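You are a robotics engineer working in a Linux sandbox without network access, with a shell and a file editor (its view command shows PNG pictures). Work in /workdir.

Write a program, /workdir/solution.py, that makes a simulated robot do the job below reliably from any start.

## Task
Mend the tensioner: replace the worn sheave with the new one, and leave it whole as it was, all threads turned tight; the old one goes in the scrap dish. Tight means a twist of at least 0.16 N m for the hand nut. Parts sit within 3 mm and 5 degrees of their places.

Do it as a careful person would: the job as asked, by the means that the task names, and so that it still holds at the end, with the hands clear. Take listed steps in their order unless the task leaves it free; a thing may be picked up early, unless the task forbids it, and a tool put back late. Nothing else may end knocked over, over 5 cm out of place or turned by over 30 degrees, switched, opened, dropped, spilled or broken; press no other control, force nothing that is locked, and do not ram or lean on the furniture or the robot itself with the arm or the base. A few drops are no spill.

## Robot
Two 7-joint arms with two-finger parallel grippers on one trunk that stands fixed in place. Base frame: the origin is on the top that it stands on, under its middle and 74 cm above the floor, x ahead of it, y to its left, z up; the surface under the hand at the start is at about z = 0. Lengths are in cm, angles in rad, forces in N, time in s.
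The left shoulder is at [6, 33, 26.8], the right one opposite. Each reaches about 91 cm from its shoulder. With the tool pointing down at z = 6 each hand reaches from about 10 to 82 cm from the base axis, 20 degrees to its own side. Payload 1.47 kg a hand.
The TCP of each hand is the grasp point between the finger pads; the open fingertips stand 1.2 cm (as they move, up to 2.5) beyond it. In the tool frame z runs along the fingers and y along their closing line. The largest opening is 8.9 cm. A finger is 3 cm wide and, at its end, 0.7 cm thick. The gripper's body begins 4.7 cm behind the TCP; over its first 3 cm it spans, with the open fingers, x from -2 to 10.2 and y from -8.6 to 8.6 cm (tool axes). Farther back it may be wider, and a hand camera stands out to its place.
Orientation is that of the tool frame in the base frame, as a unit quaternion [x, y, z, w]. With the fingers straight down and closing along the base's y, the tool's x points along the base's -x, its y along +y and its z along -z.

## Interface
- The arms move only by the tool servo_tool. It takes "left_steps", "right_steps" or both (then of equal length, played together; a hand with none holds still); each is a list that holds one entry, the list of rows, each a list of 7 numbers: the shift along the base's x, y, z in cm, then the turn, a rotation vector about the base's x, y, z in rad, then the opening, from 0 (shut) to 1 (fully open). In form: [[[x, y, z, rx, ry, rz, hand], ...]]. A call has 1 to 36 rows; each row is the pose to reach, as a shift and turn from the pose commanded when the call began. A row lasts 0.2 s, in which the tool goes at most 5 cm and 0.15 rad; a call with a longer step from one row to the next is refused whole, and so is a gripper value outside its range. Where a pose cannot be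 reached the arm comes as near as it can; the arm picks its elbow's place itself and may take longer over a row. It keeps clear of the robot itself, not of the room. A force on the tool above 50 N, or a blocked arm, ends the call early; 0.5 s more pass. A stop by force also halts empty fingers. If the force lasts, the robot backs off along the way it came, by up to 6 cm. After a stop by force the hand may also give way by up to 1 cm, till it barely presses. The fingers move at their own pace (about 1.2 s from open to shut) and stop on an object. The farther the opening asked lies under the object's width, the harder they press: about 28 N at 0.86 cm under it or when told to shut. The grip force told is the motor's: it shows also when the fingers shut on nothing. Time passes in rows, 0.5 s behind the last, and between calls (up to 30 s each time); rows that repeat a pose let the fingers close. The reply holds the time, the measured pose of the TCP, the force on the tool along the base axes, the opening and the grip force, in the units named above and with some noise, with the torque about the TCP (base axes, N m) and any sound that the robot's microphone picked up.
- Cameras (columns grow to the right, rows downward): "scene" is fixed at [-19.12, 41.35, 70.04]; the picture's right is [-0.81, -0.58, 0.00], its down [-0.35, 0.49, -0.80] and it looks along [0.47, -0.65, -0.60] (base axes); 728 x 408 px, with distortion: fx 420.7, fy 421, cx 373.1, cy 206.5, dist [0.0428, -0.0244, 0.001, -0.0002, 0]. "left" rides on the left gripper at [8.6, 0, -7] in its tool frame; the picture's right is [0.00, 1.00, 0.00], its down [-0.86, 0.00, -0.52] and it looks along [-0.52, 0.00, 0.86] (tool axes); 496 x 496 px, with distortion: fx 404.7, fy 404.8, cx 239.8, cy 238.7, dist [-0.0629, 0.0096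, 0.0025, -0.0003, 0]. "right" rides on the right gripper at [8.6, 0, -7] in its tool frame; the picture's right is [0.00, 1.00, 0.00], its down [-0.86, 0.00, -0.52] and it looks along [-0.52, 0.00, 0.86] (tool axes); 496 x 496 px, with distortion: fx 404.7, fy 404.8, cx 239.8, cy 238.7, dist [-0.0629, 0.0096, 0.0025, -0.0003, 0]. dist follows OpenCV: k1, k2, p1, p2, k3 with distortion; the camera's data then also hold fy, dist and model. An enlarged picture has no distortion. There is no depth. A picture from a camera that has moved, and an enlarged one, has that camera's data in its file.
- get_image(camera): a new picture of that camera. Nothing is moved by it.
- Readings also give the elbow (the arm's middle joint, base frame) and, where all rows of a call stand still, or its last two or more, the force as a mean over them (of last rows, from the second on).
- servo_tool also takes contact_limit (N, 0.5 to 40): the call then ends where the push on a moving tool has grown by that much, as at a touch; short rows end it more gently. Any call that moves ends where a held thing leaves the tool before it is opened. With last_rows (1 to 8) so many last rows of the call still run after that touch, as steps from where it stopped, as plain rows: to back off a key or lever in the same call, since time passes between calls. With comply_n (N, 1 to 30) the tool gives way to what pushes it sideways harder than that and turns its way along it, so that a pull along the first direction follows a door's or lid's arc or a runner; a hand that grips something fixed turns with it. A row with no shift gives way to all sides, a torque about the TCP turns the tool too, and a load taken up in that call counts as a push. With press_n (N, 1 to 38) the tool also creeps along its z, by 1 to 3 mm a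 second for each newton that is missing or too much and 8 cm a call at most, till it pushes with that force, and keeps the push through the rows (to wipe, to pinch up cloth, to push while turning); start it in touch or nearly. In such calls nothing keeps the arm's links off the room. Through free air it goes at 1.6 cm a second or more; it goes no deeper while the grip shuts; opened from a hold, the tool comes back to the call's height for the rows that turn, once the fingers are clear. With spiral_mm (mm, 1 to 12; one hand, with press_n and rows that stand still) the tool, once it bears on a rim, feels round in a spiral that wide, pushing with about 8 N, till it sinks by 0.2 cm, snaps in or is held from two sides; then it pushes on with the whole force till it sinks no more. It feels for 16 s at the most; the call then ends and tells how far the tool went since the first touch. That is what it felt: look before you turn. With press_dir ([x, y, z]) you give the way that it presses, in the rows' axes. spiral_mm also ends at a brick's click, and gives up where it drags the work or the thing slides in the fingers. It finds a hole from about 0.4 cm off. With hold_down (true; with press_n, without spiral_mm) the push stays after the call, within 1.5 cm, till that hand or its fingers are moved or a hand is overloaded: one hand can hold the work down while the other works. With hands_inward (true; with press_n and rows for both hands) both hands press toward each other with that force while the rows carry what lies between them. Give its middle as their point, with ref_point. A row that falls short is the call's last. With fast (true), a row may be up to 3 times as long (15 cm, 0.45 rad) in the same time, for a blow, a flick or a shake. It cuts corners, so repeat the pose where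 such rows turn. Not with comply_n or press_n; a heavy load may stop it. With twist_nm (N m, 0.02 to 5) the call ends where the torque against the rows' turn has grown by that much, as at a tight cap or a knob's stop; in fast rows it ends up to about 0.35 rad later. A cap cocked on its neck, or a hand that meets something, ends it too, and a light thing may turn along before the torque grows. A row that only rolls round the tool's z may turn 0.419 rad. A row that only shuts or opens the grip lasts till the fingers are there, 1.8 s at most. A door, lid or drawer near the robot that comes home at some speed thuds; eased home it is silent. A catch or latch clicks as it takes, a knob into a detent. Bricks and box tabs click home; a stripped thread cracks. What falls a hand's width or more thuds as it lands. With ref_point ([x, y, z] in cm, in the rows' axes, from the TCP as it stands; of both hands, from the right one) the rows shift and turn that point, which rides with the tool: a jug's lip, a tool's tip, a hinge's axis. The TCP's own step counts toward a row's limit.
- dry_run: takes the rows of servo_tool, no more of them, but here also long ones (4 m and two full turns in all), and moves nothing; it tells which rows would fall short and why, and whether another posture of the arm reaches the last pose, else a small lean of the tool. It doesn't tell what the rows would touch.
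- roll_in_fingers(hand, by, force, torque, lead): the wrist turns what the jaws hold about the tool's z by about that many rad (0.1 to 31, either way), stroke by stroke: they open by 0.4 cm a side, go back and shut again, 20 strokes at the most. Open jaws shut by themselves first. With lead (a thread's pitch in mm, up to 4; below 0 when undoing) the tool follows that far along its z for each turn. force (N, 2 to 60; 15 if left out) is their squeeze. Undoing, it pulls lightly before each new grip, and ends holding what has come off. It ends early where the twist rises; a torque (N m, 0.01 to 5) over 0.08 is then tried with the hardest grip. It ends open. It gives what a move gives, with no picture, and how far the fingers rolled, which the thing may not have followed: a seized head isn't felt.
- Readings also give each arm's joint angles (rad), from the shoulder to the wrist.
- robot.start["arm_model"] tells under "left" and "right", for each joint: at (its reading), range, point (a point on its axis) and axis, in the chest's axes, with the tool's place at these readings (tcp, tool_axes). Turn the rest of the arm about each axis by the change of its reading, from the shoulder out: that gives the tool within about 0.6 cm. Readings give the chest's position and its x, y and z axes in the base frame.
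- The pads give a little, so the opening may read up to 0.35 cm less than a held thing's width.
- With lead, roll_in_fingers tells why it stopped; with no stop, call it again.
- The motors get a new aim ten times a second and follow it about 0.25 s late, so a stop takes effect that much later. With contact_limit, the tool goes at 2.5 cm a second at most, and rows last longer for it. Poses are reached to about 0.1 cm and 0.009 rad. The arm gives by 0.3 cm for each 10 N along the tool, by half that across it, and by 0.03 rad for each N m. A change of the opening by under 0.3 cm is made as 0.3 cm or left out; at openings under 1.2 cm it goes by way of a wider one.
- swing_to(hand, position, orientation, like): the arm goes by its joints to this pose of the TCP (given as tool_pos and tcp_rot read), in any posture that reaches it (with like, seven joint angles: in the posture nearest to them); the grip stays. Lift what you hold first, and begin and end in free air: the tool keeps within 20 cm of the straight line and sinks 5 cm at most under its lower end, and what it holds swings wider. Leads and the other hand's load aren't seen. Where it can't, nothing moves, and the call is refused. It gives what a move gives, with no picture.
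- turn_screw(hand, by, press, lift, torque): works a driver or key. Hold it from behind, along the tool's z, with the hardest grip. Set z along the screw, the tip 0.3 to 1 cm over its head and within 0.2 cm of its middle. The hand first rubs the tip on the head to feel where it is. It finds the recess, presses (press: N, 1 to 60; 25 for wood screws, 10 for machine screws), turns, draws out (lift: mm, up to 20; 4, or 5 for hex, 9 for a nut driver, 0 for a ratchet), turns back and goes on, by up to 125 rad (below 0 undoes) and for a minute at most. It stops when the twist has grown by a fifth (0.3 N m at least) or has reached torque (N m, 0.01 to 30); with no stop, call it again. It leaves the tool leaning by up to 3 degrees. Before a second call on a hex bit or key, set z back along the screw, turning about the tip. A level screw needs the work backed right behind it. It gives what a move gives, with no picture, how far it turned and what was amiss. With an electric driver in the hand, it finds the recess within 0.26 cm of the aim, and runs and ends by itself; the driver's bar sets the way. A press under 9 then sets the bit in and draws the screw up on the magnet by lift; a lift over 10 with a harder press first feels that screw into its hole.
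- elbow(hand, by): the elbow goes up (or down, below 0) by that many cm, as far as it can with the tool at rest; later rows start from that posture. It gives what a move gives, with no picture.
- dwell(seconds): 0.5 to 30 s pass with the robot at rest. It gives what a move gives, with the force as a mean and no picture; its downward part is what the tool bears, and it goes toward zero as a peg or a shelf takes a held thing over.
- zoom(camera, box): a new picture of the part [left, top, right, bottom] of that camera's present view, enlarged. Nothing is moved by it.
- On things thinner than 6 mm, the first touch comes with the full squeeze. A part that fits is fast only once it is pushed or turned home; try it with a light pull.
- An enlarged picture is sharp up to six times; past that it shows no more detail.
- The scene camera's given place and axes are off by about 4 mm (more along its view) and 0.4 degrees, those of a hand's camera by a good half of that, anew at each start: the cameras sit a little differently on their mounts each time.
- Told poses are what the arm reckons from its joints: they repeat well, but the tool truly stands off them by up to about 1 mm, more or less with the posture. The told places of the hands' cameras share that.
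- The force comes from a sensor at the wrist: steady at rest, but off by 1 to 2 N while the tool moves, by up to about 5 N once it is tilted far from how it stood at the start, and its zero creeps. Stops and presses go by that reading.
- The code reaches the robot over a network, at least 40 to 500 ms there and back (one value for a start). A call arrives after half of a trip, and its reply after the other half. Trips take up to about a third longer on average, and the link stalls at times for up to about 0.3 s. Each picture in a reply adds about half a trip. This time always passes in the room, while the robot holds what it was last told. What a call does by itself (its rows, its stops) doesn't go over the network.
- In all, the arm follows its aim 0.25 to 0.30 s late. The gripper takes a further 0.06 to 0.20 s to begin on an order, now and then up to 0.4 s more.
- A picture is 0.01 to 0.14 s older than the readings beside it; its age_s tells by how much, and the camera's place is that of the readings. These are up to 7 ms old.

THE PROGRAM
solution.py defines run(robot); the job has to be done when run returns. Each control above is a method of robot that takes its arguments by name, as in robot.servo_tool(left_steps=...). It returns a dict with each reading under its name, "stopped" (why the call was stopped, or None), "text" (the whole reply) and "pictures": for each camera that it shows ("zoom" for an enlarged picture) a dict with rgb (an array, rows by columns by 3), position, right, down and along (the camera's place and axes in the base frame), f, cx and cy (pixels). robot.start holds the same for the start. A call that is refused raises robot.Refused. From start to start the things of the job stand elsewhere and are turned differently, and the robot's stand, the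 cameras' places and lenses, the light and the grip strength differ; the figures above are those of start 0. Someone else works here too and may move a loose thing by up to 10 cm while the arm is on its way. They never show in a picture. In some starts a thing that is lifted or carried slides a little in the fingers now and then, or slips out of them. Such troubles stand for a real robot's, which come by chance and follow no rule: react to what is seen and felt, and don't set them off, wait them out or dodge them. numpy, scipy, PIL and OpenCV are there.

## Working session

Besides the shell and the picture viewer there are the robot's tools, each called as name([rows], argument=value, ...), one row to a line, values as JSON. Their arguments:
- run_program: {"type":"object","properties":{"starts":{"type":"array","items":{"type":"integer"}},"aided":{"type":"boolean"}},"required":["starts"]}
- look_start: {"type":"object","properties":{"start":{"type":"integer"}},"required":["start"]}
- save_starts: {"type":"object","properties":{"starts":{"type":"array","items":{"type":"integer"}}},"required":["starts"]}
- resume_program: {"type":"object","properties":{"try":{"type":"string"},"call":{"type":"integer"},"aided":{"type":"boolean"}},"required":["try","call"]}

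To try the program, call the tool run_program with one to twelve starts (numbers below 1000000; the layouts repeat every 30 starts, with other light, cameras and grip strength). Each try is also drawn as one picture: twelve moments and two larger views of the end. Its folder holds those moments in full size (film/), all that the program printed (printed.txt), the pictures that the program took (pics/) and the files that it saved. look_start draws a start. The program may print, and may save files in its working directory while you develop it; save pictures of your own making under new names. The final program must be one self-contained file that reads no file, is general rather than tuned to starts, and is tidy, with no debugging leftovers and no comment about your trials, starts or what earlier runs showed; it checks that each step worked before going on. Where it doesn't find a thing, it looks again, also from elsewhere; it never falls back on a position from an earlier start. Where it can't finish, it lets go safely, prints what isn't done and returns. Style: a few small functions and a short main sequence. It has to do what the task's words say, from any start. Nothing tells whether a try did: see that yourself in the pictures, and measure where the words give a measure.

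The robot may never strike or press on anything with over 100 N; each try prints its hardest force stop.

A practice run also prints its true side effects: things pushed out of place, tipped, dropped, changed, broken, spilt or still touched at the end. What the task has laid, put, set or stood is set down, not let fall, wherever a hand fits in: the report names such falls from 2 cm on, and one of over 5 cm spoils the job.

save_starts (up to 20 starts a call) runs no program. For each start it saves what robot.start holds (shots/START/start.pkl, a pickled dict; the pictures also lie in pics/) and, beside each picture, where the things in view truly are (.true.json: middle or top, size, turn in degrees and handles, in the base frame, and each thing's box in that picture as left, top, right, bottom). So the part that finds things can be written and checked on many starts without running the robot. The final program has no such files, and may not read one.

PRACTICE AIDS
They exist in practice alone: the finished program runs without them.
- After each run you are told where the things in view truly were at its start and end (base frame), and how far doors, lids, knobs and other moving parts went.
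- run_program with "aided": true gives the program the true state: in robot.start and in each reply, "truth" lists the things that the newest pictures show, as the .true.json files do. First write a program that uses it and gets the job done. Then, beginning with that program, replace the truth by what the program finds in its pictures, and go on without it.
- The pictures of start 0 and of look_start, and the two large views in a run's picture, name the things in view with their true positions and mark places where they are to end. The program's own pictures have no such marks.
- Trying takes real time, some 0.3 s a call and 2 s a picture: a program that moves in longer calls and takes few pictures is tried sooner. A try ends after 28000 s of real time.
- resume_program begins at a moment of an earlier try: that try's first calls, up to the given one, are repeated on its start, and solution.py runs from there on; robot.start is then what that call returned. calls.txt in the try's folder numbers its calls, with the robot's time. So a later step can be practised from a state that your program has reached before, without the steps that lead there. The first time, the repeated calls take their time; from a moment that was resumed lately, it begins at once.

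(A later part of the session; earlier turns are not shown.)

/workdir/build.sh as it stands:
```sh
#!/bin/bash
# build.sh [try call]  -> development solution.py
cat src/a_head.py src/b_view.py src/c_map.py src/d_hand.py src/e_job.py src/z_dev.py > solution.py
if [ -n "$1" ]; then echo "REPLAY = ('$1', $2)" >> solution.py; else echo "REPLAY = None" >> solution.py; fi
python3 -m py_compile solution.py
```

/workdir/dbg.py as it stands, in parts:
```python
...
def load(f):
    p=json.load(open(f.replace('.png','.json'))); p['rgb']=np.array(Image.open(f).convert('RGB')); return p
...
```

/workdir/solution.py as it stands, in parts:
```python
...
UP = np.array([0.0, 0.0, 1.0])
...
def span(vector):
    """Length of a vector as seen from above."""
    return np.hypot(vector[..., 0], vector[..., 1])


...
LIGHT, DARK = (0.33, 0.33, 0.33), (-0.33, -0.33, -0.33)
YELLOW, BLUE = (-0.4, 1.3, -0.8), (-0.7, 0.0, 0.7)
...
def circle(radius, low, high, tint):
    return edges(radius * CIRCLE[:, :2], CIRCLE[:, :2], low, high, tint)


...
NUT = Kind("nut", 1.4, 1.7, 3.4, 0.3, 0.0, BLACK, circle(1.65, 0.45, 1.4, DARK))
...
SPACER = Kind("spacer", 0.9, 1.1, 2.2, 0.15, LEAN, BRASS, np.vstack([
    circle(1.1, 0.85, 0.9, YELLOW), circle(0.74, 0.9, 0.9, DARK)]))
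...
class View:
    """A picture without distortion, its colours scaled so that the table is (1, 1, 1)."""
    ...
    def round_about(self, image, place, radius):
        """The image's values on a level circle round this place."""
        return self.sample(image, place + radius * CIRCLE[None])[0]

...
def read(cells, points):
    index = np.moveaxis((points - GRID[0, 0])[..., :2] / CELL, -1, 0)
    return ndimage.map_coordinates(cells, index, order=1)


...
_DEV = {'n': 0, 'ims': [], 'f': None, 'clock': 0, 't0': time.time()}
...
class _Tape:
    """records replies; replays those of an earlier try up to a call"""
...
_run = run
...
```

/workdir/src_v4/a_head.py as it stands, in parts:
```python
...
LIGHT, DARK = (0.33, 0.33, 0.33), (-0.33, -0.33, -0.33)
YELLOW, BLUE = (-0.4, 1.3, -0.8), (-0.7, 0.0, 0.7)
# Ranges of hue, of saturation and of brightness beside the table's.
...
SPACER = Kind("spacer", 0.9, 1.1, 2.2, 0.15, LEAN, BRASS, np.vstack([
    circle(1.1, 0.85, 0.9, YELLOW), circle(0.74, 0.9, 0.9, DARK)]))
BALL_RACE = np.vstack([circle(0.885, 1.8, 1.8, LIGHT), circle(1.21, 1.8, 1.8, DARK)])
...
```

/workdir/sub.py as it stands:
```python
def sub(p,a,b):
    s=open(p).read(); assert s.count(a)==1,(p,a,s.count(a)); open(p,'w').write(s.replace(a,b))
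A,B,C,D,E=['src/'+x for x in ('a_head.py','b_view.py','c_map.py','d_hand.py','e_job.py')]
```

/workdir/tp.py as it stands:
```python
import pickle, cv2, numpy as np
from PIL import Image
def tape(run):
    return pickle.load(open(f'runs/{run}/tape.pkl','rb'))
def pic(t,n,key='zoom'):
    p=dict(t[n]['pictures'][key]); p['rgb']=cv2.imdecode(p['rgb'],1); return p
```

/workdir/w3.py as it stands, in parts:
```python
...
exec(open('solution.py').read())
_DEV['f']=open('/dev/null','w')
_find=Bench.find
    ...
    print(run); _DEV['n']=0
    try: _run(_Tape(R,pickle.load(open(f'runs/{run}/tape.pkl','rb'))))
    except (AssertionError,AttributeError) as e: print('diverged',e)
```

View /workdir/tmp/a.png

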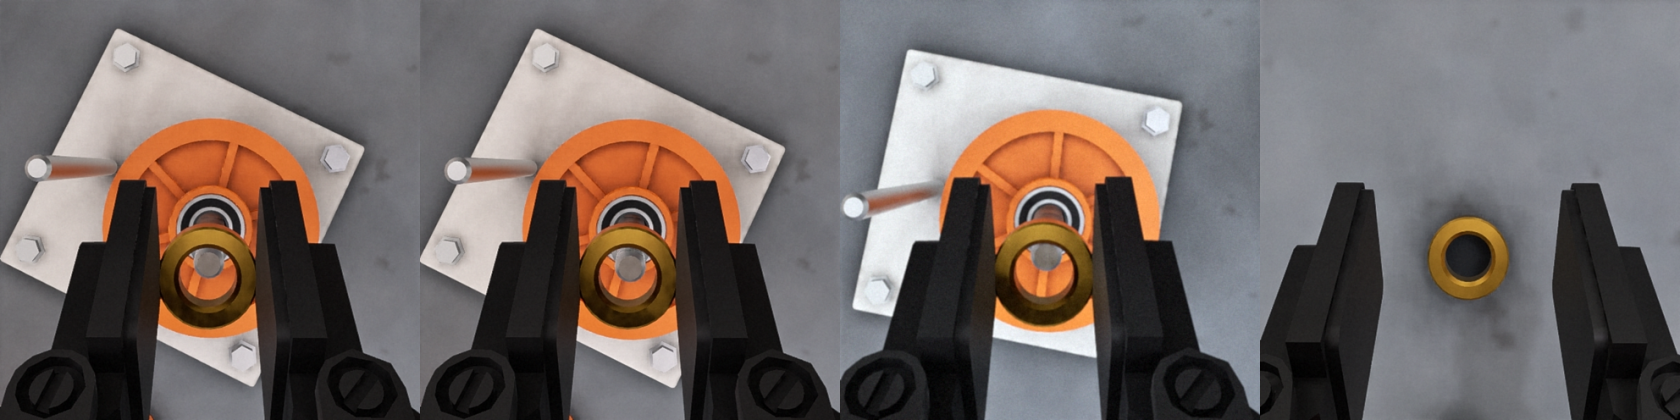

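```bash
cd /workdir; ./build.sh; cat > w4.py <<'X'
import sys,glob,copy,io,contextlib
exec(open('solution.py').read())
_DEV['f']=open('/dev/null','w')
G=[]; _m=View.measure
def measure(s,kind,place,yaw,reach):
    if kind is SPACER:
        v=copy.copy(s); v.rgb=None; v.shown=None; v.log=v.log.astype(np.float16); G.append((run,_DEV['n'],v,place.copy(),yaw,reach))
    return _m(s,kind,place,yaw,reach)
View.measure=measure
class R: Refused=KeyError
for run in sorted(glob.glob('runs/037*')+glob.glob('runs/030*')):
    _DEV['n']=0; _DEV['ims']=[]
    try:
        with contextlib.redirect_stdout(io.StringIO()): _run(_Tape(R,pickle.load(open(f'{run}/tape.pkl','rb'))))
    except Exception as e: print(run,'diverged',repr(e)[:60])
pickle.dump([(r,n,v.__dict__,p,y,re) for r,n,v,p,y,re in G],open('tmp/spacers.pkl','wb')); print(len(G))
X
python3 w4.py
cat > w5.py <<'X'
exec(open('solution.py').read())
LOG=lambda *a,**k:None
G=pickle.load(open('tmp/spacers.pkl','rb'))
for tint in (YELLOW,(-0.6,1.3,-0.8),(-0.8,1.3,-0.8),(-1.0,1.3,-0.8),(-0.9,1.2,-0.6)):
    SPACER.outline=np.vstack([circle(1.1, 0.85, 0.9, tint), circle(0.74, 0.9, 0.9, DARK)])
    R={}
    for r,n,d,p,y,re in G:
        v=View.__new__(View); v.__dict__.update(d); v.log=v.log.astype(np.float32)
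        pose=v.measure(SPACER,p,y,re)
        R.setdefault('hand' if p[2]>15 else 'axle' if p[2]>2 else 'table',[]).append((v.match,v.excess[2],np.nan if pose is None else span(pose[:3]-p)))
    print(tint)
    for k,x in R.items():
        x=np.array(x); print('  ',k,len(x),'match',np.sort(x[:,0])[:4],x[:,0].mean().round(2),'z',np.sort(x[:,1])[[0,1,-3,-2,-1]],'off',np.sort(x[:,2])[-4:],np.nanmean(x[:,2]).round(3))
X
python3 w5.py
```

```text
runs/030_start102 diverged AssertionError(('servo_tool', 'zoom', 233))
runs/030_start104 diverged AssertionError(('servo_tool', 'zoom', 388))
runs/030_start108 diverged AssertionError(('servo_tool', 'swing_to', 280))
runs/030_start90 diverged AssertionError(('servo_tool', 'zoom', 159))
runs/030_start99 diverged AssertionError(('servo_tool', 'zoom', 254))
runs/037_start146 diverged AssertionError(('servo_tool', 'zoom', 205))
90
(-0.4, 1.3, -0.8)
   axle 30 match [0.59 0.66 0.68 0.69] 0.72 z [-0.16 -0.13  0.07  0.11  0.12] off [0.12 0.16 0.16 0.17] 0.061
   table 33 match [0.04 0.65 0.69 0.71] 0.76 z [-1.13 -1.13 -0.08 -0.06 12.69] off [0.33 0.33 0.39  nan] 0.134
   hand 27 match [0.46 0.49 0.62 0.62] 0.74 z [-0.11 -0.09  0.47  0.87  1.13] off [0.1  0.11  nan  nan] 0.067
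(-0.6, 1.3, -0.8)
   axle 30 match [0.56 0.6  0.62 0.64] 0.68 z [-0.22 -0.19  0.07  0.09  0.1 ] off [0.12 0.15 0.16 0.17] 0.061
   table 33 match [0.   0.67 0.69 0.71] 0.76 z [-1.15 -1.08 -0.04 -0.03  0.  ] off [0.33 0.33 0.38  nan] 0.135
   hand 27 match [0.72 0.77 0.77 0.78] 0.84 z [-0.12 -0.11 -0.03 -0.01 -0.  ] off [0.1  0.11 0.12 0.15] 0.071
(-0.8, 1.3, -0.8)
   axle 30 match [0.46 0.47 0.47 0.48] 0.52 z [-0.22 -0.19  0.69  0.71  0.72] off [nan nan nan nan] 0.1
   table 33 match [0.   0.68 0.69 0.72] 0.77 z [-1.19 -1.02 -0.01 -0.01  0.  ] off [0.32 0.32 0.38  nan] 0.135
   hand 27 match [0.8  0.82 0.83 0.83] 0.88 z [-0.12 -0.12 -0.04 -0.03 -0.02] off [0.09 0.11 0.12 0.15] 0.071
(-1.0, 1.3, -0.8)
   axle 30 match [0.44 0.45 0.46 0.47] 0.5 z [-0.27  0.48  0.75  0.76  0.78] off [nan nan nan nan] 0.098
   table 33 match [0.   0.68 0.69 0.7 ] 0.75 z [-1.28 -0.96  0.03  0.04  0.04] off [0.31 0.32 0.37  nan] 0.134
   hand 27 match [0.8  0.83 0.83 0.83] 0.89 z [-0.13 -0.13 -0.03 -0.03 -0.01] off [0.09 0.11 0.12 0.15] 0.071
(-0.9, 1.2, -0.6)
   axle 30 match [0.43 0.45 0.46 0.46] 0.5 z [-0.3  -0.18  0.75  0.75  0.76] off [nan nan nan nan] 0.1
   table 33 match [0.   0.67 0.67 0.69] 0.74 z [-1.33 -1.04 -0.03 -0.02  0.  ] off [0.32 0.32 0.37  nan] 0.135
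   hand 27 match [0.8  0.82 0.83 0.84] 0.88 z [-0.13 -0.11 -0.05 -0.04 -0.03] off [0.09 0.1  0.12 0.15] 0.071
```

```bash
cd /workdir; sed -i 's/^for tint in .*/for tint in ((-0.48,1.3,-0.8),(-0.52,1.3,-0.8),(-0.56,1.3,-0.8),(-0.5,1.3,-0.9),(-0.6,1.5,-1.0),(-0.6,1.6,-1.2),(-0.5,1.2,-0.9),(-0.3,1.0,-1.0),(-0.7,1.7,-1.1)):/' w5.py; python3 w5.py
```

```text
(-0.48, 1.3, -0.8)
   axle 30 match [0.57 0.61 0.68 0.68] 0.71 z [-0.19 -0.15  0.08  0.08  0.13] off [0.12 0.16 0.16 0.17] 0.061
   table 33 match [0.   0.66 0.69 0.71] 0.76 z [-1.14 -1.11 -0.06 -0.05  0.  ] off [0.33 0.33 0.38  nan] 0.134
   hand 27 match [0.64 0.66 0.68 0.68] 0.79 z [-0.11 -0.09  0.    0.07  0.22] off [0.1  0.11 0.11 0.13] 0.07
(-0.52, 1.3, -0.8)
   axle 30 match [0.57 0.61 0.67 0.68] 0.7 z [-0.2  -0.16  0.05  0.07  0.07] off [0.12 0.16 0.16 0.17] 0.061
   table 33 match [0.   0.66 0.69 0.71] 0.76 z [-1.14 -1.1  -0.06 -0.04  0.  ] off [0.33 0.33 0.38  nan] 0.135
   hand 27 match [0.64 0.68 0.69 0.71] 0.81 z [-0.11 -0.1  -0.01 -0.    0.17] off [0.1  0.11 0.11 0.14] 0.071
(-0.56, 1.3, -0.8)
   axle 30 match [0.56 0.6  0.66 0.66] 0.69 z [-0.22 -0.18  0.07  0.08  0.1 ] off [0.12 0.16 0.16 0.17] 0.061
   table 33 match [0.   0.66 0.69 0.71] 0.76 z [-1.14 -1.09 -0.05 -0.04  0.  ] off [0.33 0.33 0.38  nan] 0.135
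   hand 27 match [0.71 0.73 0.75 0.76] 0.83 z [-0.11 -0.11 -0.02 -0.01  0.  ] off [0.1  0.11 0.12 0.15] 0.071
(-0.5, 1.3, -0.9)
   axle 30 match [0.54 0.6  0.61 0.61] 0.68 z [-0.21 -0.16  0.07  0.1   0.12] off [0.12 0.15 0.16 0.17] 0.061
   table 33 match [0.   0.67 0.69 0.71] 0.77 z [-1.12 -1.06 -0.04 -0.02  0.  ] off [0.33 0.33 0.38  nan] 0.135
   hand 27 match [0.73 0.75 0.76 0.77] 0.84 z [-0.11 -0.1  -0.02 -0.01 -0.01] off [0.09 0.11 0.12 0.15] 0.071
(-0.6, 1.5, -1.0)
   axle 30 match [0.55 0.6  0.61 0.64] 0.68 z [-0.2  -0.17  0.08  0.1   0.12] off [0.12 0.15 0.16 0.17] 0.061
   table 33 match [0.   0.67 0.69 0.71] 0.77 z [-1.13 -1.07 -0.04 -0.03  0.  ] off [0.33 0.33 0.38  nan] 0.135
   hand 27 match [0.73 0.75 0.76 0.76] 0.84 z [-0.11 -0.1  -0.02 -0.01 -0.01] off [0.1  0.11 0.12 0.15] 0.071
(-0.6, 1.6, -1.2)
   axle 30 match [0.56 0.6  0.6  0.6 ] 0.65 z [-0.2  -0.16  0.08  0.09  0.11] off [0.12 0.15 0.16 0.17] 0.061
   table 33 match [0.   0.67 0.69 0.73] 0.77 z [-1.1  -1.04 -0.02 -0.01  0.  ] off [0.33 0.33 0.38  nan] 0.135
   hand 27 match [0.75 0.77 0.78 0.79] 0.85 z [-0.12 -0.11 -0.02 -0.01 -0.  ] off [0.09 0.11 0.12 0.15] 0.071
(-0.5, 1.2, -0.9)
   axle 30 match [0.56 0.57 0.58 0.58] 0.63 z [-0.21 -0.18  0.04  0.08  0.08] off [0.12 0.15 0.16 0.17] 0.061
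   table 33 match [0.   0.67 0.69 0.73] 0.77 z [-1.11 -1.02 -0.01 -0.    0.  ] off [0.33 0.33 0.38  nan] 0.135
   hand 27 match [0.78 0.78 0.78 0.82] 0.87 z [-0.12 -0.11 -0.03 -0.02 -0.01] off [0.09 0.11 0.12 0.15] 0.071
(-0.3, 1.0, -1.0)
   axle 30 match [0.47 0.48 0.49 0.5 ] 0.57 z [-0.17 -0.16  0.59  0.6   0.62] off [nan nan nan nan] 0.068
   table 33 match [0.   0.68 0.69 0.73] 0.78 z [-1.06 -0.98  0.02  0.02  0.03] off [0.33 0.33 0.38  nan] 0.135
   hand 27 match [0.77 0.79 0.79 0.79] 0.87 z [-0.14 -0.12 -0.02 -0.01  0.02] off [0.1  0.11 0.12 0.15] 0.071
(-0.7, 1.7, -1.1)
   axle 30 match [0.57 0.6  0.64 0.65] 0.69 z [-0.21 -0.17  0.08  0.1   0.1 ] off [0.12 0.16 0.16 0.17] 0.061
   table 33 match [0.   0.67 0.69 0.71] 0.76 z [-1.13 -1.08 -0.04 -0.03  0.  ] off [0.33 0.33 0.38  nan] 0.135
   hand 27 match [0.73 0.75 0.76 0.76] 0.84 z [-0.11 -0.11 -0.03 -0.01 -0.01] off [0.1  0.11 0.12 0.15] 0.071
```

```bash
cd /workdir; cat > ed7.py <<'X'
from sub import *
sub(A,'YELLOW, BLUE = (-0.4, 1.3, -0.8), (-0.7, 0.0, 0.7)','YELLOW, OLIVE, BLUE = (-0.4, 1.3, -0.8), (-0.52, 1.3, -0.8), (-0.7, 0.0, 0.7)')
sub(A,'circle(1.1, 0.85, 0.9, YELLOW)','circle(1.1, 0.85, 0.9, OLIVE)')
X
PYTHONPATH=. python3 ed7.py; for r in 1 13 16 20; do echo == $r; grep -E "measure nut|TRUTH hand|INJECT|felt|shut" runs/036_start$r/log.txt | cut -c1-120 | head -24; done; echo; grep -h "measure nut" runs/037*/log.txt runs/030*/log.txt runs/02[5-8]*/log.txt | sed 's/.*measure nut \[//; s/\]//g; s/\[//g' | awk '$3<3 {print $3, $5}' | sort -n | tr '\n' ';'
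```

```text
== 1
[91 143s 281r] shut 1.59 [-0.01  0.01 -0.06] [-0.2 -0.2  0.6]
[103 177s 365r] measure nut [ 27.78 -14.85  12.74   0.  ] 0.9 off [-0.17  0.09 -0.26]
[105 183s 379r] shut 3.36 [-0.01 -0.    0.  ] [-0.7 -1.6  0.6]
[149 300s 655r] INJECT nut at 6.08 outward z 15.37 top 13.0
   TRUTH hand nut [0.3, -24.7, 0.7] tilt 180 yaw -23.0 dist 29.3
   TRUTH hand nut [0.3, -24.7, 0.7] tilt 180 yaw -23.0 dist 29.3
== 13
[95 108s 226r] shut 1.6 [ 0.02  0.04 -0.06] [0.7 0.9 0. ]
[105 129s 284r] measure nut [27.98 -9.99 13.02  0.  ] 0.88 off [-0.03  0.03  0.02]
[107 133s 296r] shut 3.4 [0.06 0.   0.02] [1.1 2.5 0.6]
[151 228s 538r] INJECT nut at 10.35 outward z 6.18 top 13.0
   TRUTH hand nut [17.7, 3.1, 0.7] tilt 180 yaw -60.0 dist 16.7
[205 296s 685r] measure nut [17.79  3.08 -0.33  0.  ] 0.96 off [-0.21  0.08 -0.33]
[205 296s 685r] measure nut [18.01  3.07 -0.21  0.  ] 1.0 off [ 0.01  0.07 -1.21]
[207 301s 702r] felt [18.07  3.04 -0.12] [ 0.7 -0.3  0.5]
[209 304s 710r] shut 3.35 [-0.03  0.07  0.01] [0.6 0.4 0.3]
[219 322s 788r] measure nut [28.16  7.52 -0.45  0.  ] 0.94 off [-0.37  0.07 -0.45]
[221 327s 805r] shut 3.35 [ 0.06 -0.02 -0.04] [ 0.1 -0.2  0.4]
[229 344s 887r] measure nut [55.29 28.35 -0.35  0.  ] 0.92 off [-0.23 -0.18 -0.35]
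[231 349s 902r] shut 3.35 [-0.07 -0.06  0.06] [0.1 0.  0.2]
[234 358s 945r] INJECT nut at 2.4 inward z 16.79 top 13.0
   TRUTH hand nut [36.4, 1.2, 0.7] tilt 180 yaw -148.0 dist 14.0
[243 369s 984r] measure nut [28.21 -9.93 12.46  0.  ] 0.21 off [ 0.21  0.09 -0.54]
[245 370s 989r] measure nut [27.77 -9.88 11.99  0.  ] 0.29 off [-0.23  0.14 -1.01]
[250 376s 1005r] measure nut [ 28.07 -10.25  12.48   0.  ] 0.33 off [ 0.07 -0.23 -0.52]
[298 436s 1150r] measure nut [36.38  1.09 -0.47  0.  ] 0.9 off [-0.12  0.09 -0.47]
[298 436s 1150r] measure nut [36.38  1.08 -0.48  0.  ] 0.88 off [-0.12  0.08 -1.48]
[300 438s 1154r] measure nut [36.35  1.09 -0.49  0.  ] 0.9 off [-0.15  0.09 -0.49]
[302 442s 1163r] shut 3.4 [0.03 0.   0.01] [ 0.3 -0.3  0.3]
[308 449s 1181r] measure nut [27.67 -9.94 16.21  0.  ] 1.0 off [-0.29  0.07 -0.38]
[342 706s 2738r] measure nut [ 28.17 -10.06  12.37   0.  ] 0.77 off [ 0.17 -0.04 -0.63]
== 16
[94 127s 252r] shut 1.58 [-0.02  0.01  0.02] [ 0.  -0.1  0.8]
[106 158s 338r] measure nut [27.57 -9.72 12.32  0.  ] 0.83 off [-0.41  0.25 -0.68]
[108 162s 351r] shut 3.38 [-0.03 -0.02  0.06] [-0.5 -0.9  0.5]
[152 264s 605r] INJECT nut at 10.7 outward z 30.29 top 13.0
   TRUTH hand nut [19.3, -264.0, -72.3] tilt 90 yaw 85.0 dist 254.2
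   TRUTH hand nut [18.1, -278.5, -72.3] tilt 90 yaw -95.0 dist 268.7
[245 401s 991r] measure nut [  6.99 -71.88   7.19   0.  ] 0.29 off [-0.01  1.62  7.19]
[245 401s 991r] measure nut [  7.54 -71.67   8.88   0.  ] 0.19 off [0.54 1.83 7.88]
[246 406s 1007r] felt [  7.02 -73.46  -0.17] [0.  0.8 1. ]
[248 409s 1014r] shut 2.16 [-0.02 -0.01  0.01] [-0.1  0.1  0.1]
[378 602s 1443r] measure nut [51.16 56.52  0.38  0.  ] 0.29 off [-1.84  1.52  0.38]
[378 602s 1443r] measure nut [53.78 56.51  0.45  0.  ] 0.19 off [ 0.78  1.51 -0.55]
[379 607s 1453r] felt [53.1  54.93 -0.12] [-0.5  0.1 -0.3]
[381 610s 1460r] shut 2.23 [-0.05  0.02 -0.02] [-0.2  0.3 -0.4]
[517 817s 1797r] measure nut [33.15 25.25  0.    0.  ] 0.0 off [ 1.15 -1.25  0.  ]
[517 817s 1797r] measure nut [40.04 26.89  6.53  0.  ] 0.1 off [8.04 0.39 5.53]
[518 822s 1805r] felt [31.99 26.48 -0.2 ] [0.7 0.4 0.6]
[520 825s 1810r] shut 2.23 [-0.01  0.02  0.07] [ 0.4  0.4 -0.2]
   TRUTH hand nut [17.0, -288.8, -73.3] tilt 180 yaw -75.0 dist 279.0
== 20
[102 149s 302r] shut 1.61 [ 0.05  0.03 -0.05] [-0.4 -0.2  0. ]
[112 173s 369r] measure nut [22.82 -4.77 12.5   0.  ] 0.83 off [-0.15  0.3  -0.5 ]
[114 178s 385r] shut 3.36 [0.06 0.   0.01] [-0.9 -0.4  0.6]
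[178 326s 834r] shut 2.81 [-0.04 -0.01 -0.02] [0.1 0.5 0.6]
[191 358s 981r] shut 3.36 [-0.    0.04  0.04] [ 0.8  1.7 -0.2]
[193 365s 1016r] INJECT sheave at 6.84 outward z 16.72 top 10.3
[250 462s 1233r] felt [44.04 16.26  1.54] [0.  0.8 0.1]
[252 465s 1242r] shut 3.31 [-0.02  0.01  0.03] [ 0.1  0.7 -0.7]
[268 502s 1336r] shut 3.36 [ 0.03 -0.02 -0.04] [-0.3  0.2  1.2]
[276 519s 1375r] shut 3.4 [-0.06  0.03  0.01] [0.  0.  1.1]
[280 532s 1415r] INJECT sheave at 11.28 inward z 16.82 top 10.3
[337 623s 1559r] felt [ 32.03 -12.52   2.02] [ 0.1 -0.1  1. ]
[339 626s 1563r] shut 3.4 [-0.01  0.    0.05] [0.2 0.2 0.8]
[358 670s 1634r] shut 3.36 [-0.    0.03 -0.01] [ 0.   0.3 -0.1]
[378 711s 1747r] shut 3.31 [0.   0.06 0.01] [ 0.   1.  -0.2]
[380 718s 1772r] INJECT sheave at 7.25 outward z 12.31 top 10.3
[444 820s 2014r] shut 3.4 [ 0.03  0.07 -0.01] [-1.4  0.6  0.4]
[452 837s 2057r] shut 3.4 [-0.07 -0.03  0.05] [-1.6  0.4 -0.2]
[453 840s 2064r] INJECT sheave at 11.72 inward z 12.35 top 10.3
[512 936s 2249r] felt [ 26.96 -16.22   0.71] [ 0.2 -0.2  1.1]
[514 938s 2257r] shut 3.4 [-0.03  0.02 -0.01] [-0.1  0.   0.3]
[532 983s 2370r] shut 3.36 [-0.09  0.05 -0.07] [ 0.3  0.4 -0.5]
[552 1024s 2490r] shut 3.36 [0.02 0.04 0.04] [-0.8  0.5 -0.6]
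[554 1032s 2518r] INJECT sheave at 7.17 outward z 18.26 top 10.3

-5.32 0.38;-4.36 0.52;-2.85 0.38;-2.49 0.35;-2.28 0.27;-2.16 0.42;-1.96 0.46;-1.18 0.17;-1.14 0.17;-0.92 0.17;-0.84 0.92;-0.49 0.9;-0.37 0.17;-0.35 0.9;-0.34 0.92;-0.34 0.92;-0.19 0.9;-0.18 0.17;-0.15 0.85;-0.14 0.9;-0.12 0.9;-0.12 0.9;-0.11 0.94;-0.1 0.85;-0.1 0.88;-0.1 0.94;-0.09 0.96;-0.08 0.92;-0.08 0.92;-0.08 0.94;-0.08 0.94;-0.08 0.94;-0.07 0.9;-0.07 0.9;-0.07 0.9;-0.07 0.92;-0.07 0.94;-0.06 0.83;-0.06 0.9;-0.06 0.92;-0.05 0.92;-0.05 0.92;-0.05 0.96;-0.04 0.9;-0.04 0.94;-0.04 0.98;-0.03 0.92;-0.03 0.92;-0.03 0.94;-0.03 0.96;-0.03 0.96;-0.03 0.96;-0. 0.94;-0. 0.94;-0. 0.94;0. 0.9;0.01 0.92;0.01 0.92;0.02 0.94;0.06 0.9;0.08 0.02;0.1 0.48;0.1 0.75;0.29 0.48;0.42 0.9;0.43 0.88;0.44 0.88;0.44 0.94;0.46 0.88;0.5 0.58;0.93 0.29;1. 0.0;
```

```bash
cd /workdir; grep -H "measure nut" runs/037_start1{21,23,27,33}/log.txt | cut -c1-130; python3 - <<'E'
from tp import *
import re
ims=[]
L=[('036_start13',n) for n in (205,219,229,300)]
for s in (121,123,127,133):
    for l in open(f'runs/037_start{s}/log.txt'):
        m=re.match(r'\[(\d+) .*measure nut \[\s*\S+\s+\S+\s+(\S+)',l)
        if m and float(m[2])<3: L.append((f'037_start{s}',int(m[1]))); break
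for r,n in L:
    t=tape(r); im=pic(t,n)['rgb']; h=im.shape[0]; im=im[int(h*.25):int(h*.85),int(h*.2):int(h*.8)]
    ims.append((255*(cv2.resize(im,(400,400),interpolation=cv2.INTER_AREA)/255)**.55).astype(np.uint8))
Image.fromarray(np.vstack([np.hstack(ims[:4]),np.hstack(ims[4:])])).save('tmp/a.png')
E
```

```text
runs/037_start121/log.txt:[221 360s 881r] measure nut [ 27.62 -14.8   12.23   0.  ] 0.81 off [-0.47  0.21 -0.77]
runs/037_start121/log.txt:[530 1094s 2849r] measure nut [25.61 -0.05 -0.15  0.  ] 0.85 off [ 0.1  -0.02 -0.15]
runs/037_start121/log.txt:[535 1103s 2872r] measure nut [ 28.03 -14.83  16.49   0.  ] 0.92 off [-0.03  0.13 -0.05]
runs/037_start121/log.txt:[573 1222s 3288r] measure nut [ 28.03 -15.09  12.84   0.  ] 0.79 off [-0.06 -0.08 -0.16]
runs/037_start123/log.txt:[103 155s 500r] measure nut [ 37.52 -19.14  13.     0.  ] 0.92 off [-0.01 -0.02  0.  ]
runs/037_start123/log.txt:[334 747s 2224r] measure nut [ 49.55 -33.18  -0.08   0.  ] 0.94 off [ 0.01 -0.12 -0.08]
runs/037_start123/log.txt:[340 758s 2258r] measure nut [ 37.7  -19.18  16.53   0.  ] 0.98 off [ 0.07 -0.05  0.  ]
runs/037_start123/log.txt:[378 871s 2692r] measure nut [ 37.46 -19.03  12.9    0.  ] 0.88 off [-0.07  0.09 -0.1 ]
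runs/037_start127/log.txt:[113 159s 453r] measure nut [ 27.9  -19.71  12.73   0.  ] 0.83 off [-0.09  0.24 -0.27]
runs/037_start127/log.txt:[408 860s 2379r] measure nut [46.48 13.58 -0.08  0.  ] 0.94 off [-0.07  0.08 -0.08]
runs/037_start127/log.txt:[414 872s 2415r] measure nut [ 28.   -19.95  16.65   0.  ] 0.98 off [-0.04  0.06 -0.06]
runs/037_start127/log.txt:[452 994s 2881r] measure nut [ 27.92 -19.9   12.83   0.  ] 0.85 off [-0.07  0.06 -0.17]
runs/037_start133/log.txt:[103 142s 463r] measure nut [27.88 -9.92 12.65  0.  ] 0.83 off [-0.21  0.13 -0.35]
runs/037_start133/log.txt:[398 813s 2299r] measure nut [48.08 25.42 -0.07  0.  ] 0.9 off [ 0.08 -0.06 -0.07]
runs/037_start133/log.txt:[404 826s 2335r] measure nut [ 28.09 -10.05  16.65   0.  ] 0.96 off [-0.03  0.02 -0.01]
runs/037_start133/log.txt:[442 939s 2756r] measure nut [ 28.05 -10.09  12.96   0.  ] 0.81 off [-0.04 -0.05 -0.04]
```

View /workdir/tmp/a.png

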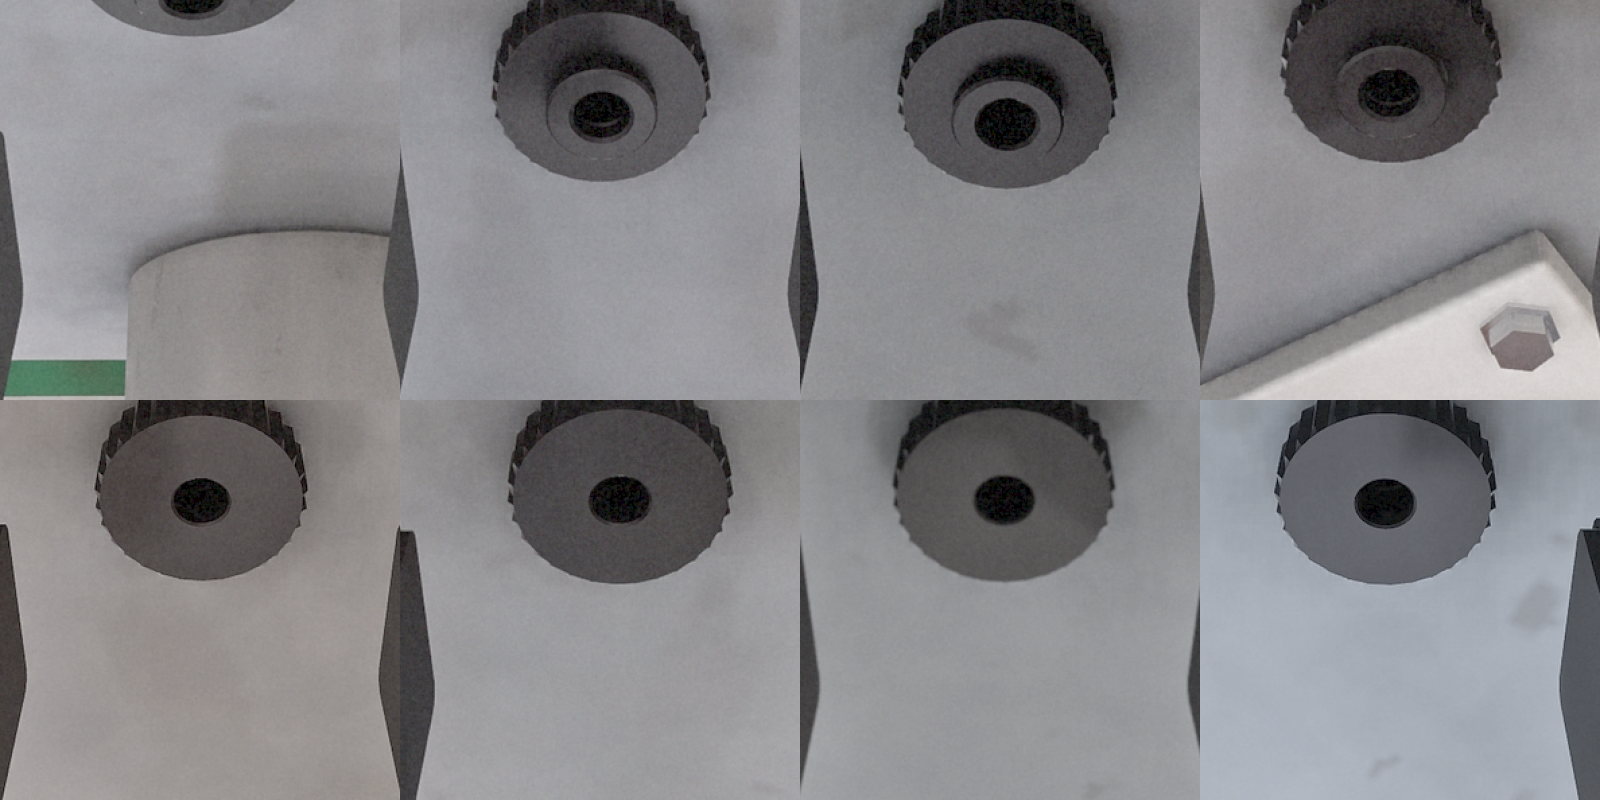

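```bash
cd /workdir; ./build.sh; cat > w6.py <<'X'
import glob,re
exec(open('solution.py').read())
from tp import tape,pic
LOG=lambda *a,**k:None
out=[]
for f in sorted(glob.glob('runs/03[07]*/log.txt')+glob.glob('runs/02[5-8]*/log.txt')+['runs/036_start13/log.txt']):
    L=[]
    for l in open(f):
        m=re.match(r'\[(\d+) .*measure nut \[\s*(\S+)\s+(\S+)\s+(\S+).*?\] ([\d.]+) off',l)
        if m and float(m[4])<3 and float(m[5])>0.7 and int(m[1]) not in [x[0] for x in L]: L.append((int(m[1]),float(m[2]),float(m[3])))
    if not L: continue
    t=tape(f[5:-8]); z=[n for n in range(1,60) if t[n]['_name']=='zoom'][:8]
    table=np.median([pic(t,n)['rgb'][:200:4,::4] for n in z],(0,1,2))
    for n,x,y in L:
        v=View(pic(t,n),table,np.zeros(3)); pose=v.measure(NUT,np.array([x,y,0.]),0,2.0)
        if pose is None: continue
        d=[np.nanmean(v.round_about(v.log,pose[:3]+h*UP,0.35)) for h in (1.2,1.4,1.6,1.8,2.0,2.2)]
        print(f[5:-8],n,np.array(d),round(d[3]-d[1],2), round(v.axes[2,2],2))
X
python3 w6.py
```

```text
026_start30 318 [-1.51 -1.8  -1.45 -1.23 -1.1  -0.96] 0.57 -0.86
026_start33 296 [-1.52 -1.78 -1.49 -1.27 -1.16 -1.04] 0.51 -0.86
026_start35 317 [-1.63 -1.6  -1.33 -1.19 -1.08 -0.96] 0.41 -0.86
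026_start36 330 [-1.5  -1.8  -1.56 -1.29 -1.19 -1.07] 0.51 -0.86
026_start42 390 [-1.45 -1.78 -1.57 -1.27 -1.12 -1.  ] 0.52 -0.85
026_start48 284 [-1.53 -1.83 -1.67 -1.35 -1.22 -1.13] 0.49 -0.86
027_start0 369 [-1.5  -1.83 -1.68 -1.35 -1.22 -1.12] 0.48 -0.87
027_start0 375 [-1.53 -1.83 -1.62 -1.34 -1.22 -1.12] 0.49 -0.87
027_start0 381 [-1.5  -1.81 -1.61 -1.29 -1.17 -1.07] 0.52 -0.86
027_start0 387 [-1.53 -1.83 -1.62 -1.33 -1.21 -1.1 ] 0.5 -0.86
027_start0 393 [-1.5  -1.83 -1.64 -1.34 -1.22 -1.11] 0.49 -0.86
027_start14 284 [-1.25 -1.37 -1.58 -1.81 -1.52 -1.28] -0.45 -0.85
027_start14 319 [-1.5  -1.82 -1.7  -1.33 -1.18 -1.06] 0.49 -0.86
027_start14 354 [-1.42 -1.82 -1.71 -1.28 -1.11 -0.98] 0.54 -0.86
027_start14 360 [-1.44 -1.81 -1.7  -1.31 -1.13 -1.01] 0.5 -0.86
027_start14 366 [-1.42 -1.81 -1.67 -1.26 -1.09 -0.94] 0.55 -0.86
027_start14 372 [-1.45 -1.82 -1.69 -1.3  -1.15 -1.02] 0.52 -0.85
027_start21 300 [-1.63 -1.79 -1.5  -1.38 -1.28 -1.2 ] 0.41 -0.86
027_start21 332 [-1.2  -1.31 -1.75 -1.69 -1.36 -1.21] -0.38 -0.86
027_start7 302 [-1.59 -1.83 -1.65 -1.42 -1.3  -1.2 ] 0.41 -0.85
027_start7 337 [-1.61 -1.78 -1.52 -1.48 -1.42 -1.35] 0.3 -0.86
027_start7 372 [-1.64 -1.83 -1.68 -1.46 -1.36 -1.29] 0.37 -0.86
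027_start7 378 [-1.61 -1.82 -1.61 -1.39 -1.3  -1.21] 0.42 -0.86
027_start7 384 [-1.6  -1.82 -1.61 -1.43 -1.32 -1.23] 0.4 -0.85
027_start7 390 [-1.61 -1.83 -1.62 -1.41 -1.31 -1.22] 0.42 -0.85
028_start62 261 [-1.46 -1.79 -1.47 -1.22 -1.1  -0.98] 0.56 -0.85
028_start72 297 [-1.42 -1.74 -1.31 -1.11 -0.99 -0.85] 0.62 -0.85
028_start78 139 [-1.59 -1.82 -1.64 -1.37 -1.27 -1.18] 0.45 -0.86
030_start102 620 [-1.45 -1.8  -1.54 -1.19 -1.04 -0.92] 0.61 -0.86
030_start104 508 [-1.56 -1.8  -1.42 -1.21 -1.09 -0.97] 0.59 -0.86
030_start108 452 [-1.41 -1.82 -1.56 -1.21 -1.04 -0.92] 0.61 -0.85
030_start110 429 [-1.5  -1.83 -1.77 -1.39 -1.23 -1.1 ] 0.44 -0.85
030_start90 401 [-1.45 -1.81 -1.54 -1.2  -1.04 -0.91] 0.61 -0.86
030_start99 370 [-1.5  -1.76 -1.48 -1.23 -1.11 -0.99] 0.53 -0.85
036_start13 205 [-1.15 -1.05 -1.25 -1.46 -1.   -0.43] -0.41 -0.54
036_start13 219 [-1.27 -1.36 -1.6  -1.72 -1.36 -1.14] -0.36 -0.85
036_start13 229 [-1.22 -1.32 -1.56 -1.82 -1.52 -1.27] -0.5 -0.86
036_start13 298 [-1.48 -1.54 -1.68 -1.72 -1.44 -1.31] -0.18 -0.86
036_start13 300 [-1.46 -1.52 -1.65 -1.73 -1.4  -1.26] -0.21 -0.86
037_start121 530 [-1.63 -1.7  -1.35 -1.24 -1.12 -1.02] 0.46 -0.86
037_start123 334 [-1.54 -1.76 -1.5  -1.32 -1.19 -1.08] 0.45 -0.85
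037_start124 467 [-1.57 -1.81 -1.56 -1.36 -1.26 -1.16] 0.45 -0.85
037_start125 204 [-1.52 -1.76 -1.37 -1.16 -1.04 -0.91] 0.6 -0.86
037_start125 206 [-1.55 -1.78 -1.39 -1.19 -1.07 -0.95] 0.59 -0.86
037_start125 400 [-1.49 -1.78 -1.42 -1.2  -1.08 -0.96] 0.58 -0.86
037_start127 408 [-1.52 -1.8  -1.53 -1.26 -1.15 -1.04] 0.54 -0.86
037_start130 429 [-1.49 -1.78 -1.38 -1.18 -1.04 -0.92] 0.61 -0.86
037_start133 398 [-1.51 -1.81 -1.46 -1.2  -1.08 -0.95] 0.6 -0.86
037_start136 401 [-1.61 -1.84 -1.55 -1.34 -1.23 -1.12] 0.5 -0.86
037_start139 337 [-1.6  -1.78 -1.4  -1.21 -1.08 -0.96] 0.57 -0.85
037_start143 417 [-1.52 -1.8  -1.59 -1.37 -1.28 -1.2 ] 0.43 -0.85
037_start146 332 [-1.67 -1.83 -1.55 -1.38 -1.27 -1.16] 0.45 -0.86
037_start146 386 [-1.49 -1.86 -1.6  -1.26 -1.12 -0.99] 0.6 -0.85
037_start146 388 [-1.49 -1.85 -1.62 -1.26 -1.12 -0.98] 0.59 -0.86
037_start146 875 [-1.52 -1.83 -1.55 -1.3  -1.18 -1.07] 0.53 -0.85
037_start149 623 [-1.51 -1.8  -1.46 -1.21 -1.08 -0.94] 0.59 -0.85
```

```bash
cd /workdir; python3 - <<'E'
from tp import *
ims=[]
for r,n in (('027_start14',284),('027_start21',332),('027_start14',319),('027_start7',337)):
    t=tape(r); im=pic(t,n)['rgb']; h=im.shape[0]; im=im[int(h*.1):int(h*.7),int(h*.2):int(h*.8)]
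    ims.append((255*(cv2.resize(im,(330,330),interpolation=cv2.INTER_AREA)/255)**.55).astype(np.uint8))
Image.fromarray(np.hstack(ims)).save('tmp/a.png')
E
grep -E "spacer" runs/036_start19/log.txt | head -3; awk '/INJECT spacer/{p=1} p' runs/036_start19/log.txt | grep -v "stops so far: [0-9], the hardest at [0-9]* N$" | grep -E "INJECT|TRUTH|RETRY|measure|felt|shut|approach|find spacer 0" | cut -c1-170 | head -60;  grep -E "INJECT nut|TRUTH" runs/027_start14/log.txt runs/027_start21/log.txt | cut -c1-170 | head -20
```

```text
[743 1143s 2808r] measure spacer [55.    2.04  9.34  0.  ] 0.73 off [-0.05  0.03 -0.06]
[746 1153s 2829r] spot spacer [43.5 13.5  0. ] -1.03 2.15 2.15
[747 1155s 2833r] INJECT spacer at 7.65 outward z 10.75 top 9.4
[747 1155s 2833r] INJECT spacer at 7.65 outward z 10.75 top 9.4
   TRUTH brass spacer [55.5, 20.9, 1.1] tilt 90 yaw 81.0 dist 18.9
[751 1161s 2843r] RETRY the spacer slipped out of the fingers [49.75  8.09 10.88]
[792 1215s 2934r] find spacer 0.0 [56. 21.  0.] 0.44
[792 1215s 2934r] approach [-0.1   0.8  -0.45 -0.42  0.8   0.    0.    0.8   0.62 -0.31  0.8   0.9 ]
[797 1229s 2958r] measure spacer [54.84 20.38 -3.03  0.  ] 0.28 off [-1.16 -0.62 -3.03]
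[797 1229s 2958r] measure spacer [54.83 20.37 -3.05  0.  ] 0.28 off [-1.17 -0.63 -4.05]
[798 1234s 2967r] felt [56.07 20.98 -0.05] [ 0.3  0.1 -0.9]
[800 1236s 2972r] shut 0.91 [-0.07  0.02  0.02] [-0.2 -0.1  0.3]
[802 1239s 2976r] RETRY the fingers missed the spacer [55.97 21.02  3.11]
[841 1291s 3067r] find spacer 0.0 [55.  20.5  0. ] 0.44
[841 1291s 3067r] approach [-0.01  0.2  -0.45 -0.4   0.2   0.   -0.68 -0.4   0.62 -3.42  1.4   0.9 ]
[845 1302s 3083r] measure spacer [54.9  20.23  0.39  0.  ] 0.38 off [-0.1  -0.27  0.39]
[845 1302s 3084r] measure spacer [52.6  20.29 -0.71  0.  ] 0.43 off [-2.4  -0.21 -1.71]
[846 1307s 3090r] felt [55.07 20.48 -0.1 ] [ 0.4 -0.9 -0.4]
[848 1310s 3093r] shut 1.01 [-0.04 -0.01 -0.03] [ 0.7 -1.  -0.9]
[850 1312s 3097r] RETRY the fingers missed the spacer [54.96 20.48  3.06]
[888 1362s 3173r] find spacer 0.0 [55.5 20.5  0. ] 0.45
[888 1362s 3173r] approach [-1.09  1.4  -0.45 -0.82 -1.8   0.   -0.68 -0.4   0.62 -3.27  1.4   0.9 ]
[893 1376s 3195r] measure spacer [55.15 20.32 -0.05  0.  ] 0.27 off [-0.35 -0.18 -0.05]
[893 1376s 3195r] measure spacer [54.4  20.46 -3.59  0.  ] 0.23 off [-1.1  -0.04 -4.59]
[894 1380s 3200r] felt [55.58 20.49  1.16] [-0.1  0.2 -2. ]
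[896 1382s 3204r] shut 0.97 [-0.03  0.03  0.01] [-0.2 -0.1 -1.9]
[898 1385s 3209r] RETRY the fingers missed the spacer [55.54 20.54  4.28]
[937 1435s 3293r] find spacer 0.0 [55.  20.5  0. ] 0.5
[937 1435s 3293r] approach [-0.92  1.4  -0.45 -0.65 -1.8   0.   -0.97  1.4   0.62 -3.42  1.4   0.9 ]
[944 1451s 3318r] measure spacer [55.54 20.56 -0.03  0.  ] 0.21 off [ 0.54  0.06 -0.03]
[944 1451s 3318r] measure spacer [54.36 19.51  1.49  0.  ] 0.35 off [-0.64 -0.99  0.49]
[945 1456s 3325r] felt [54.98 20.53 -0.08] [ 0.4 -0.6 -0.6]
[947 1458s 3330r] shut 2.17 [-0.02 -0.02  0.05] [ 0.4 -0.6 -1. ]
[963 1491s 3398r] measure spacer [34.   -4.21 -6.44  0.  ] 0.24 off [-2.03  0.33 -6.44]
[963 1491s 3398r] RETRY the spacer isn't where it was [36.01 -4.52  3.36]
[1003 1544s 3499r] find spacer 0.0 [36.  -4.5  0. ] 0.4
[1003 1544s 3499r] approach [-2.43  2.2  -0.45  1.77 -1.    0.    0.6  -1.    0.62 -1.8  -1.    0.9 ]
[1009 1559s 3526r] measure spacer [36.   -4.43  0.36  0.  ] 0.4 off [-0.    0.07  0.36]
[1009 1559s 3526r] measure spacer [35.93 -5.5   1.78  0.  ] 0.38 off [-0.07 -1.    0.78]
[1010 1564s 3534r] felt [36.02 -4.48 -0.07] [ 0.4  0.  -0.9]
[1012 1566s 3538r] shut 2.28 [-0.03  0.01  0.06] [ 0.1 -0.8 -0.7]
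[1014]   >> stopped in row 1 (left hand): the held thing left the tool; the commanded pose is now the measured one
[1014 1569s 3545r] RETRY the spacer slipped out of the fingers [35.99 -4.44  2.13]
[1056 1623s 3645r] find spacer 0.0 [ 30.5 -12.    0. ] 0.43
[1056 1623s 3645r] approach [ 0.01  2.   -0.45 -1.54  2.2   0.    1.92 -0.8   0.62  0.55 -1.2   0.9 ]
[1062 1643s 3686r] measure spacer [ 30.01 -11.25  -3.28   0.  ] 0.19 off [-0.49  0.75 -3.28]
[1062 1643s 3686r] measure spacer [ 30.14 -12.19   0.6    0.  ] 0.3 off [-0.36 -0.19 -0.4 ]
[1063 1648s 3694r] felt [ 30.49 -11.98  -0.09] [-0.2 -0.4 -1.4]
[1065 1650s 3699r] shut 1.01 [-0.03  0.01 -0.04] [-0.6 -0.6 -2.1]
[1067 1653s 3705r] RETRY the fingers missed the spacer [ 30.47 -11.93   3.04]
[1107 1706s 3809r] find spacer 0.0 [ 30.5 -11.5   0. ] 0.42
[1107 1706s 3809r] approach [-0.13  1.8  -0.45 -1.11  0.6   0.    1.66 -1.4   0.62 -0.12 -1.4   0.9 ]
[1115 1725s 3846r] measure spacer [ 30.73 -11.68  -2.96   0.  ] 0.29 off [ 0.23 -0.18 -2.96]
[1115 1725s 3846r] measure spacer [ 30.9  -11.77  -2.91   0.  ] 0.34 off [ 0.4  -0.27 -3.91]
[1116 1730s 3855r] felt [ 30.51 -11.49  -0.09] [ 0.1 -1.2 -1.4]
[1118 1732s 3860r] shut 0.91 [-0.01  0.    0.05] [ 0.5 -1.1 -2.1]
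[1120 1735s 3864r] RETRY the fingers missed the spacer [ 30.47 -11.53   3.1 ]
[1161 1788s 3960r] find spacer 0.0 [ 30.5 -11.5   0. ] 0.41
[1161 1788s 3960r] approach [-1.5  -2.2  -0.45 -1.11  0.6   0.    1.55  0.8   0.62 -1.17  0.6   0.9 ]
[1166 1801s 3981r] measure spacer [ 30.28 -11.75   0.07   0.  ] 0.25 off [-0.22 -0.25  0.07]
[1166 1801s 3981r] measure spacer [ 29.74 -11.28  -3.69   0.  ] 0.19 off [-0.76  0.22 -4.69]
[1167 1806s 3990r] felt [ 30.48 -11.52  -0.06] [ 0.   0.1 -1.8]
[1169 1808s 3995r] shut 1.01 [0.   0.01 0.05] [ 0.   0.1 -2.4]
runs/027_start14/log.txt:   TRUTH thread cap [26.5, -13.9, 0.8] tilt 180 yaw 98.0
runs/027_start14/log.txt:   TRUTH thread cap [26.5, -13.9, 0.8] tilt 180 yaw 98.0
runs/027_start14/log.txt:   TRUTH thread cap [39.8, 4.4, 0.8] tilt 180 yaw 121.0
runs/027_start14/log.txt:   TRUTH thread cap [39.8, 4.4, 0.8] tilt 180 yaw 121.0
runs/027_start14/log.txt:   TRUTH thread cap [45.8, 10.9, 0.8] tilt 0 yaw 174.0
runs/027_start14/log.txt:   TRUTH thread cap [45.8, 10.9, 0.8] tilt 0 yaw 174.0
runs/027_start14/log.txt:   TRUTH thread cap [46.3, 18.7, 0.8] tilt 0 yaw 144.0
runs/027_start14/log.txt:   TRUTH thread cap [46.3, 18.7, 0.8] tilt 0 yaw 144.0
runs/027_start14/log.txt:   TRUTH thread cap [31.4, 12.1, 0.8] tilt 0 yaw 131.0
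runs/027_start14/log.txt:   TRUTH thread cap [31.4, 12.1, 0.8] tilt 0 yaw 131.0
runs/027_start14/log.txt:[255 523s 1466r] INJECT nut row 15 of 19 [43.55 37.56 30.53]
runs/027_start14/log.txt:[288 588s 1605r] INJECT nut row 7 of 15 [48.67 38.78 30.54]
runs/027_start14/log.txt:   TRUTH hand nut [48.1, 49.0, 0.7] tilt 0 yaw 22.0
runs/027_start14/log.txt:   TRUTH hand nut [48.1, 49.0, 0.7] tilt 0 yaw 22.0
runs/027_start14/log.txt:[323 660s 1784r] INJECT nut row 26 of 30 [ 33.07 -25.48  30.48]
runs/027_start14/log.txt:   TRUTH hand nut [40.5, -12.6, 0.7] tilt 0 yaw 128.0
runs/027_start14/log.txt:   TRUTH hand nut [40.5, -12.6, 0.7] tilt 0 yaw 128.0
runs/027_start14/log.txt:   TRUTH hand nut [40.5, -12.6, 0.7] tilt 0 yaw 128.0
runs/027_start14/log.txt:   TRUTH hand nut [40.5, -12.6, 0.7] tilt 0 yaw 128.0
runs/027_start14/log.txt:   TRUTH guard link [51.2, 40.7, 0.4] tilt 0 yaw -59.0
```

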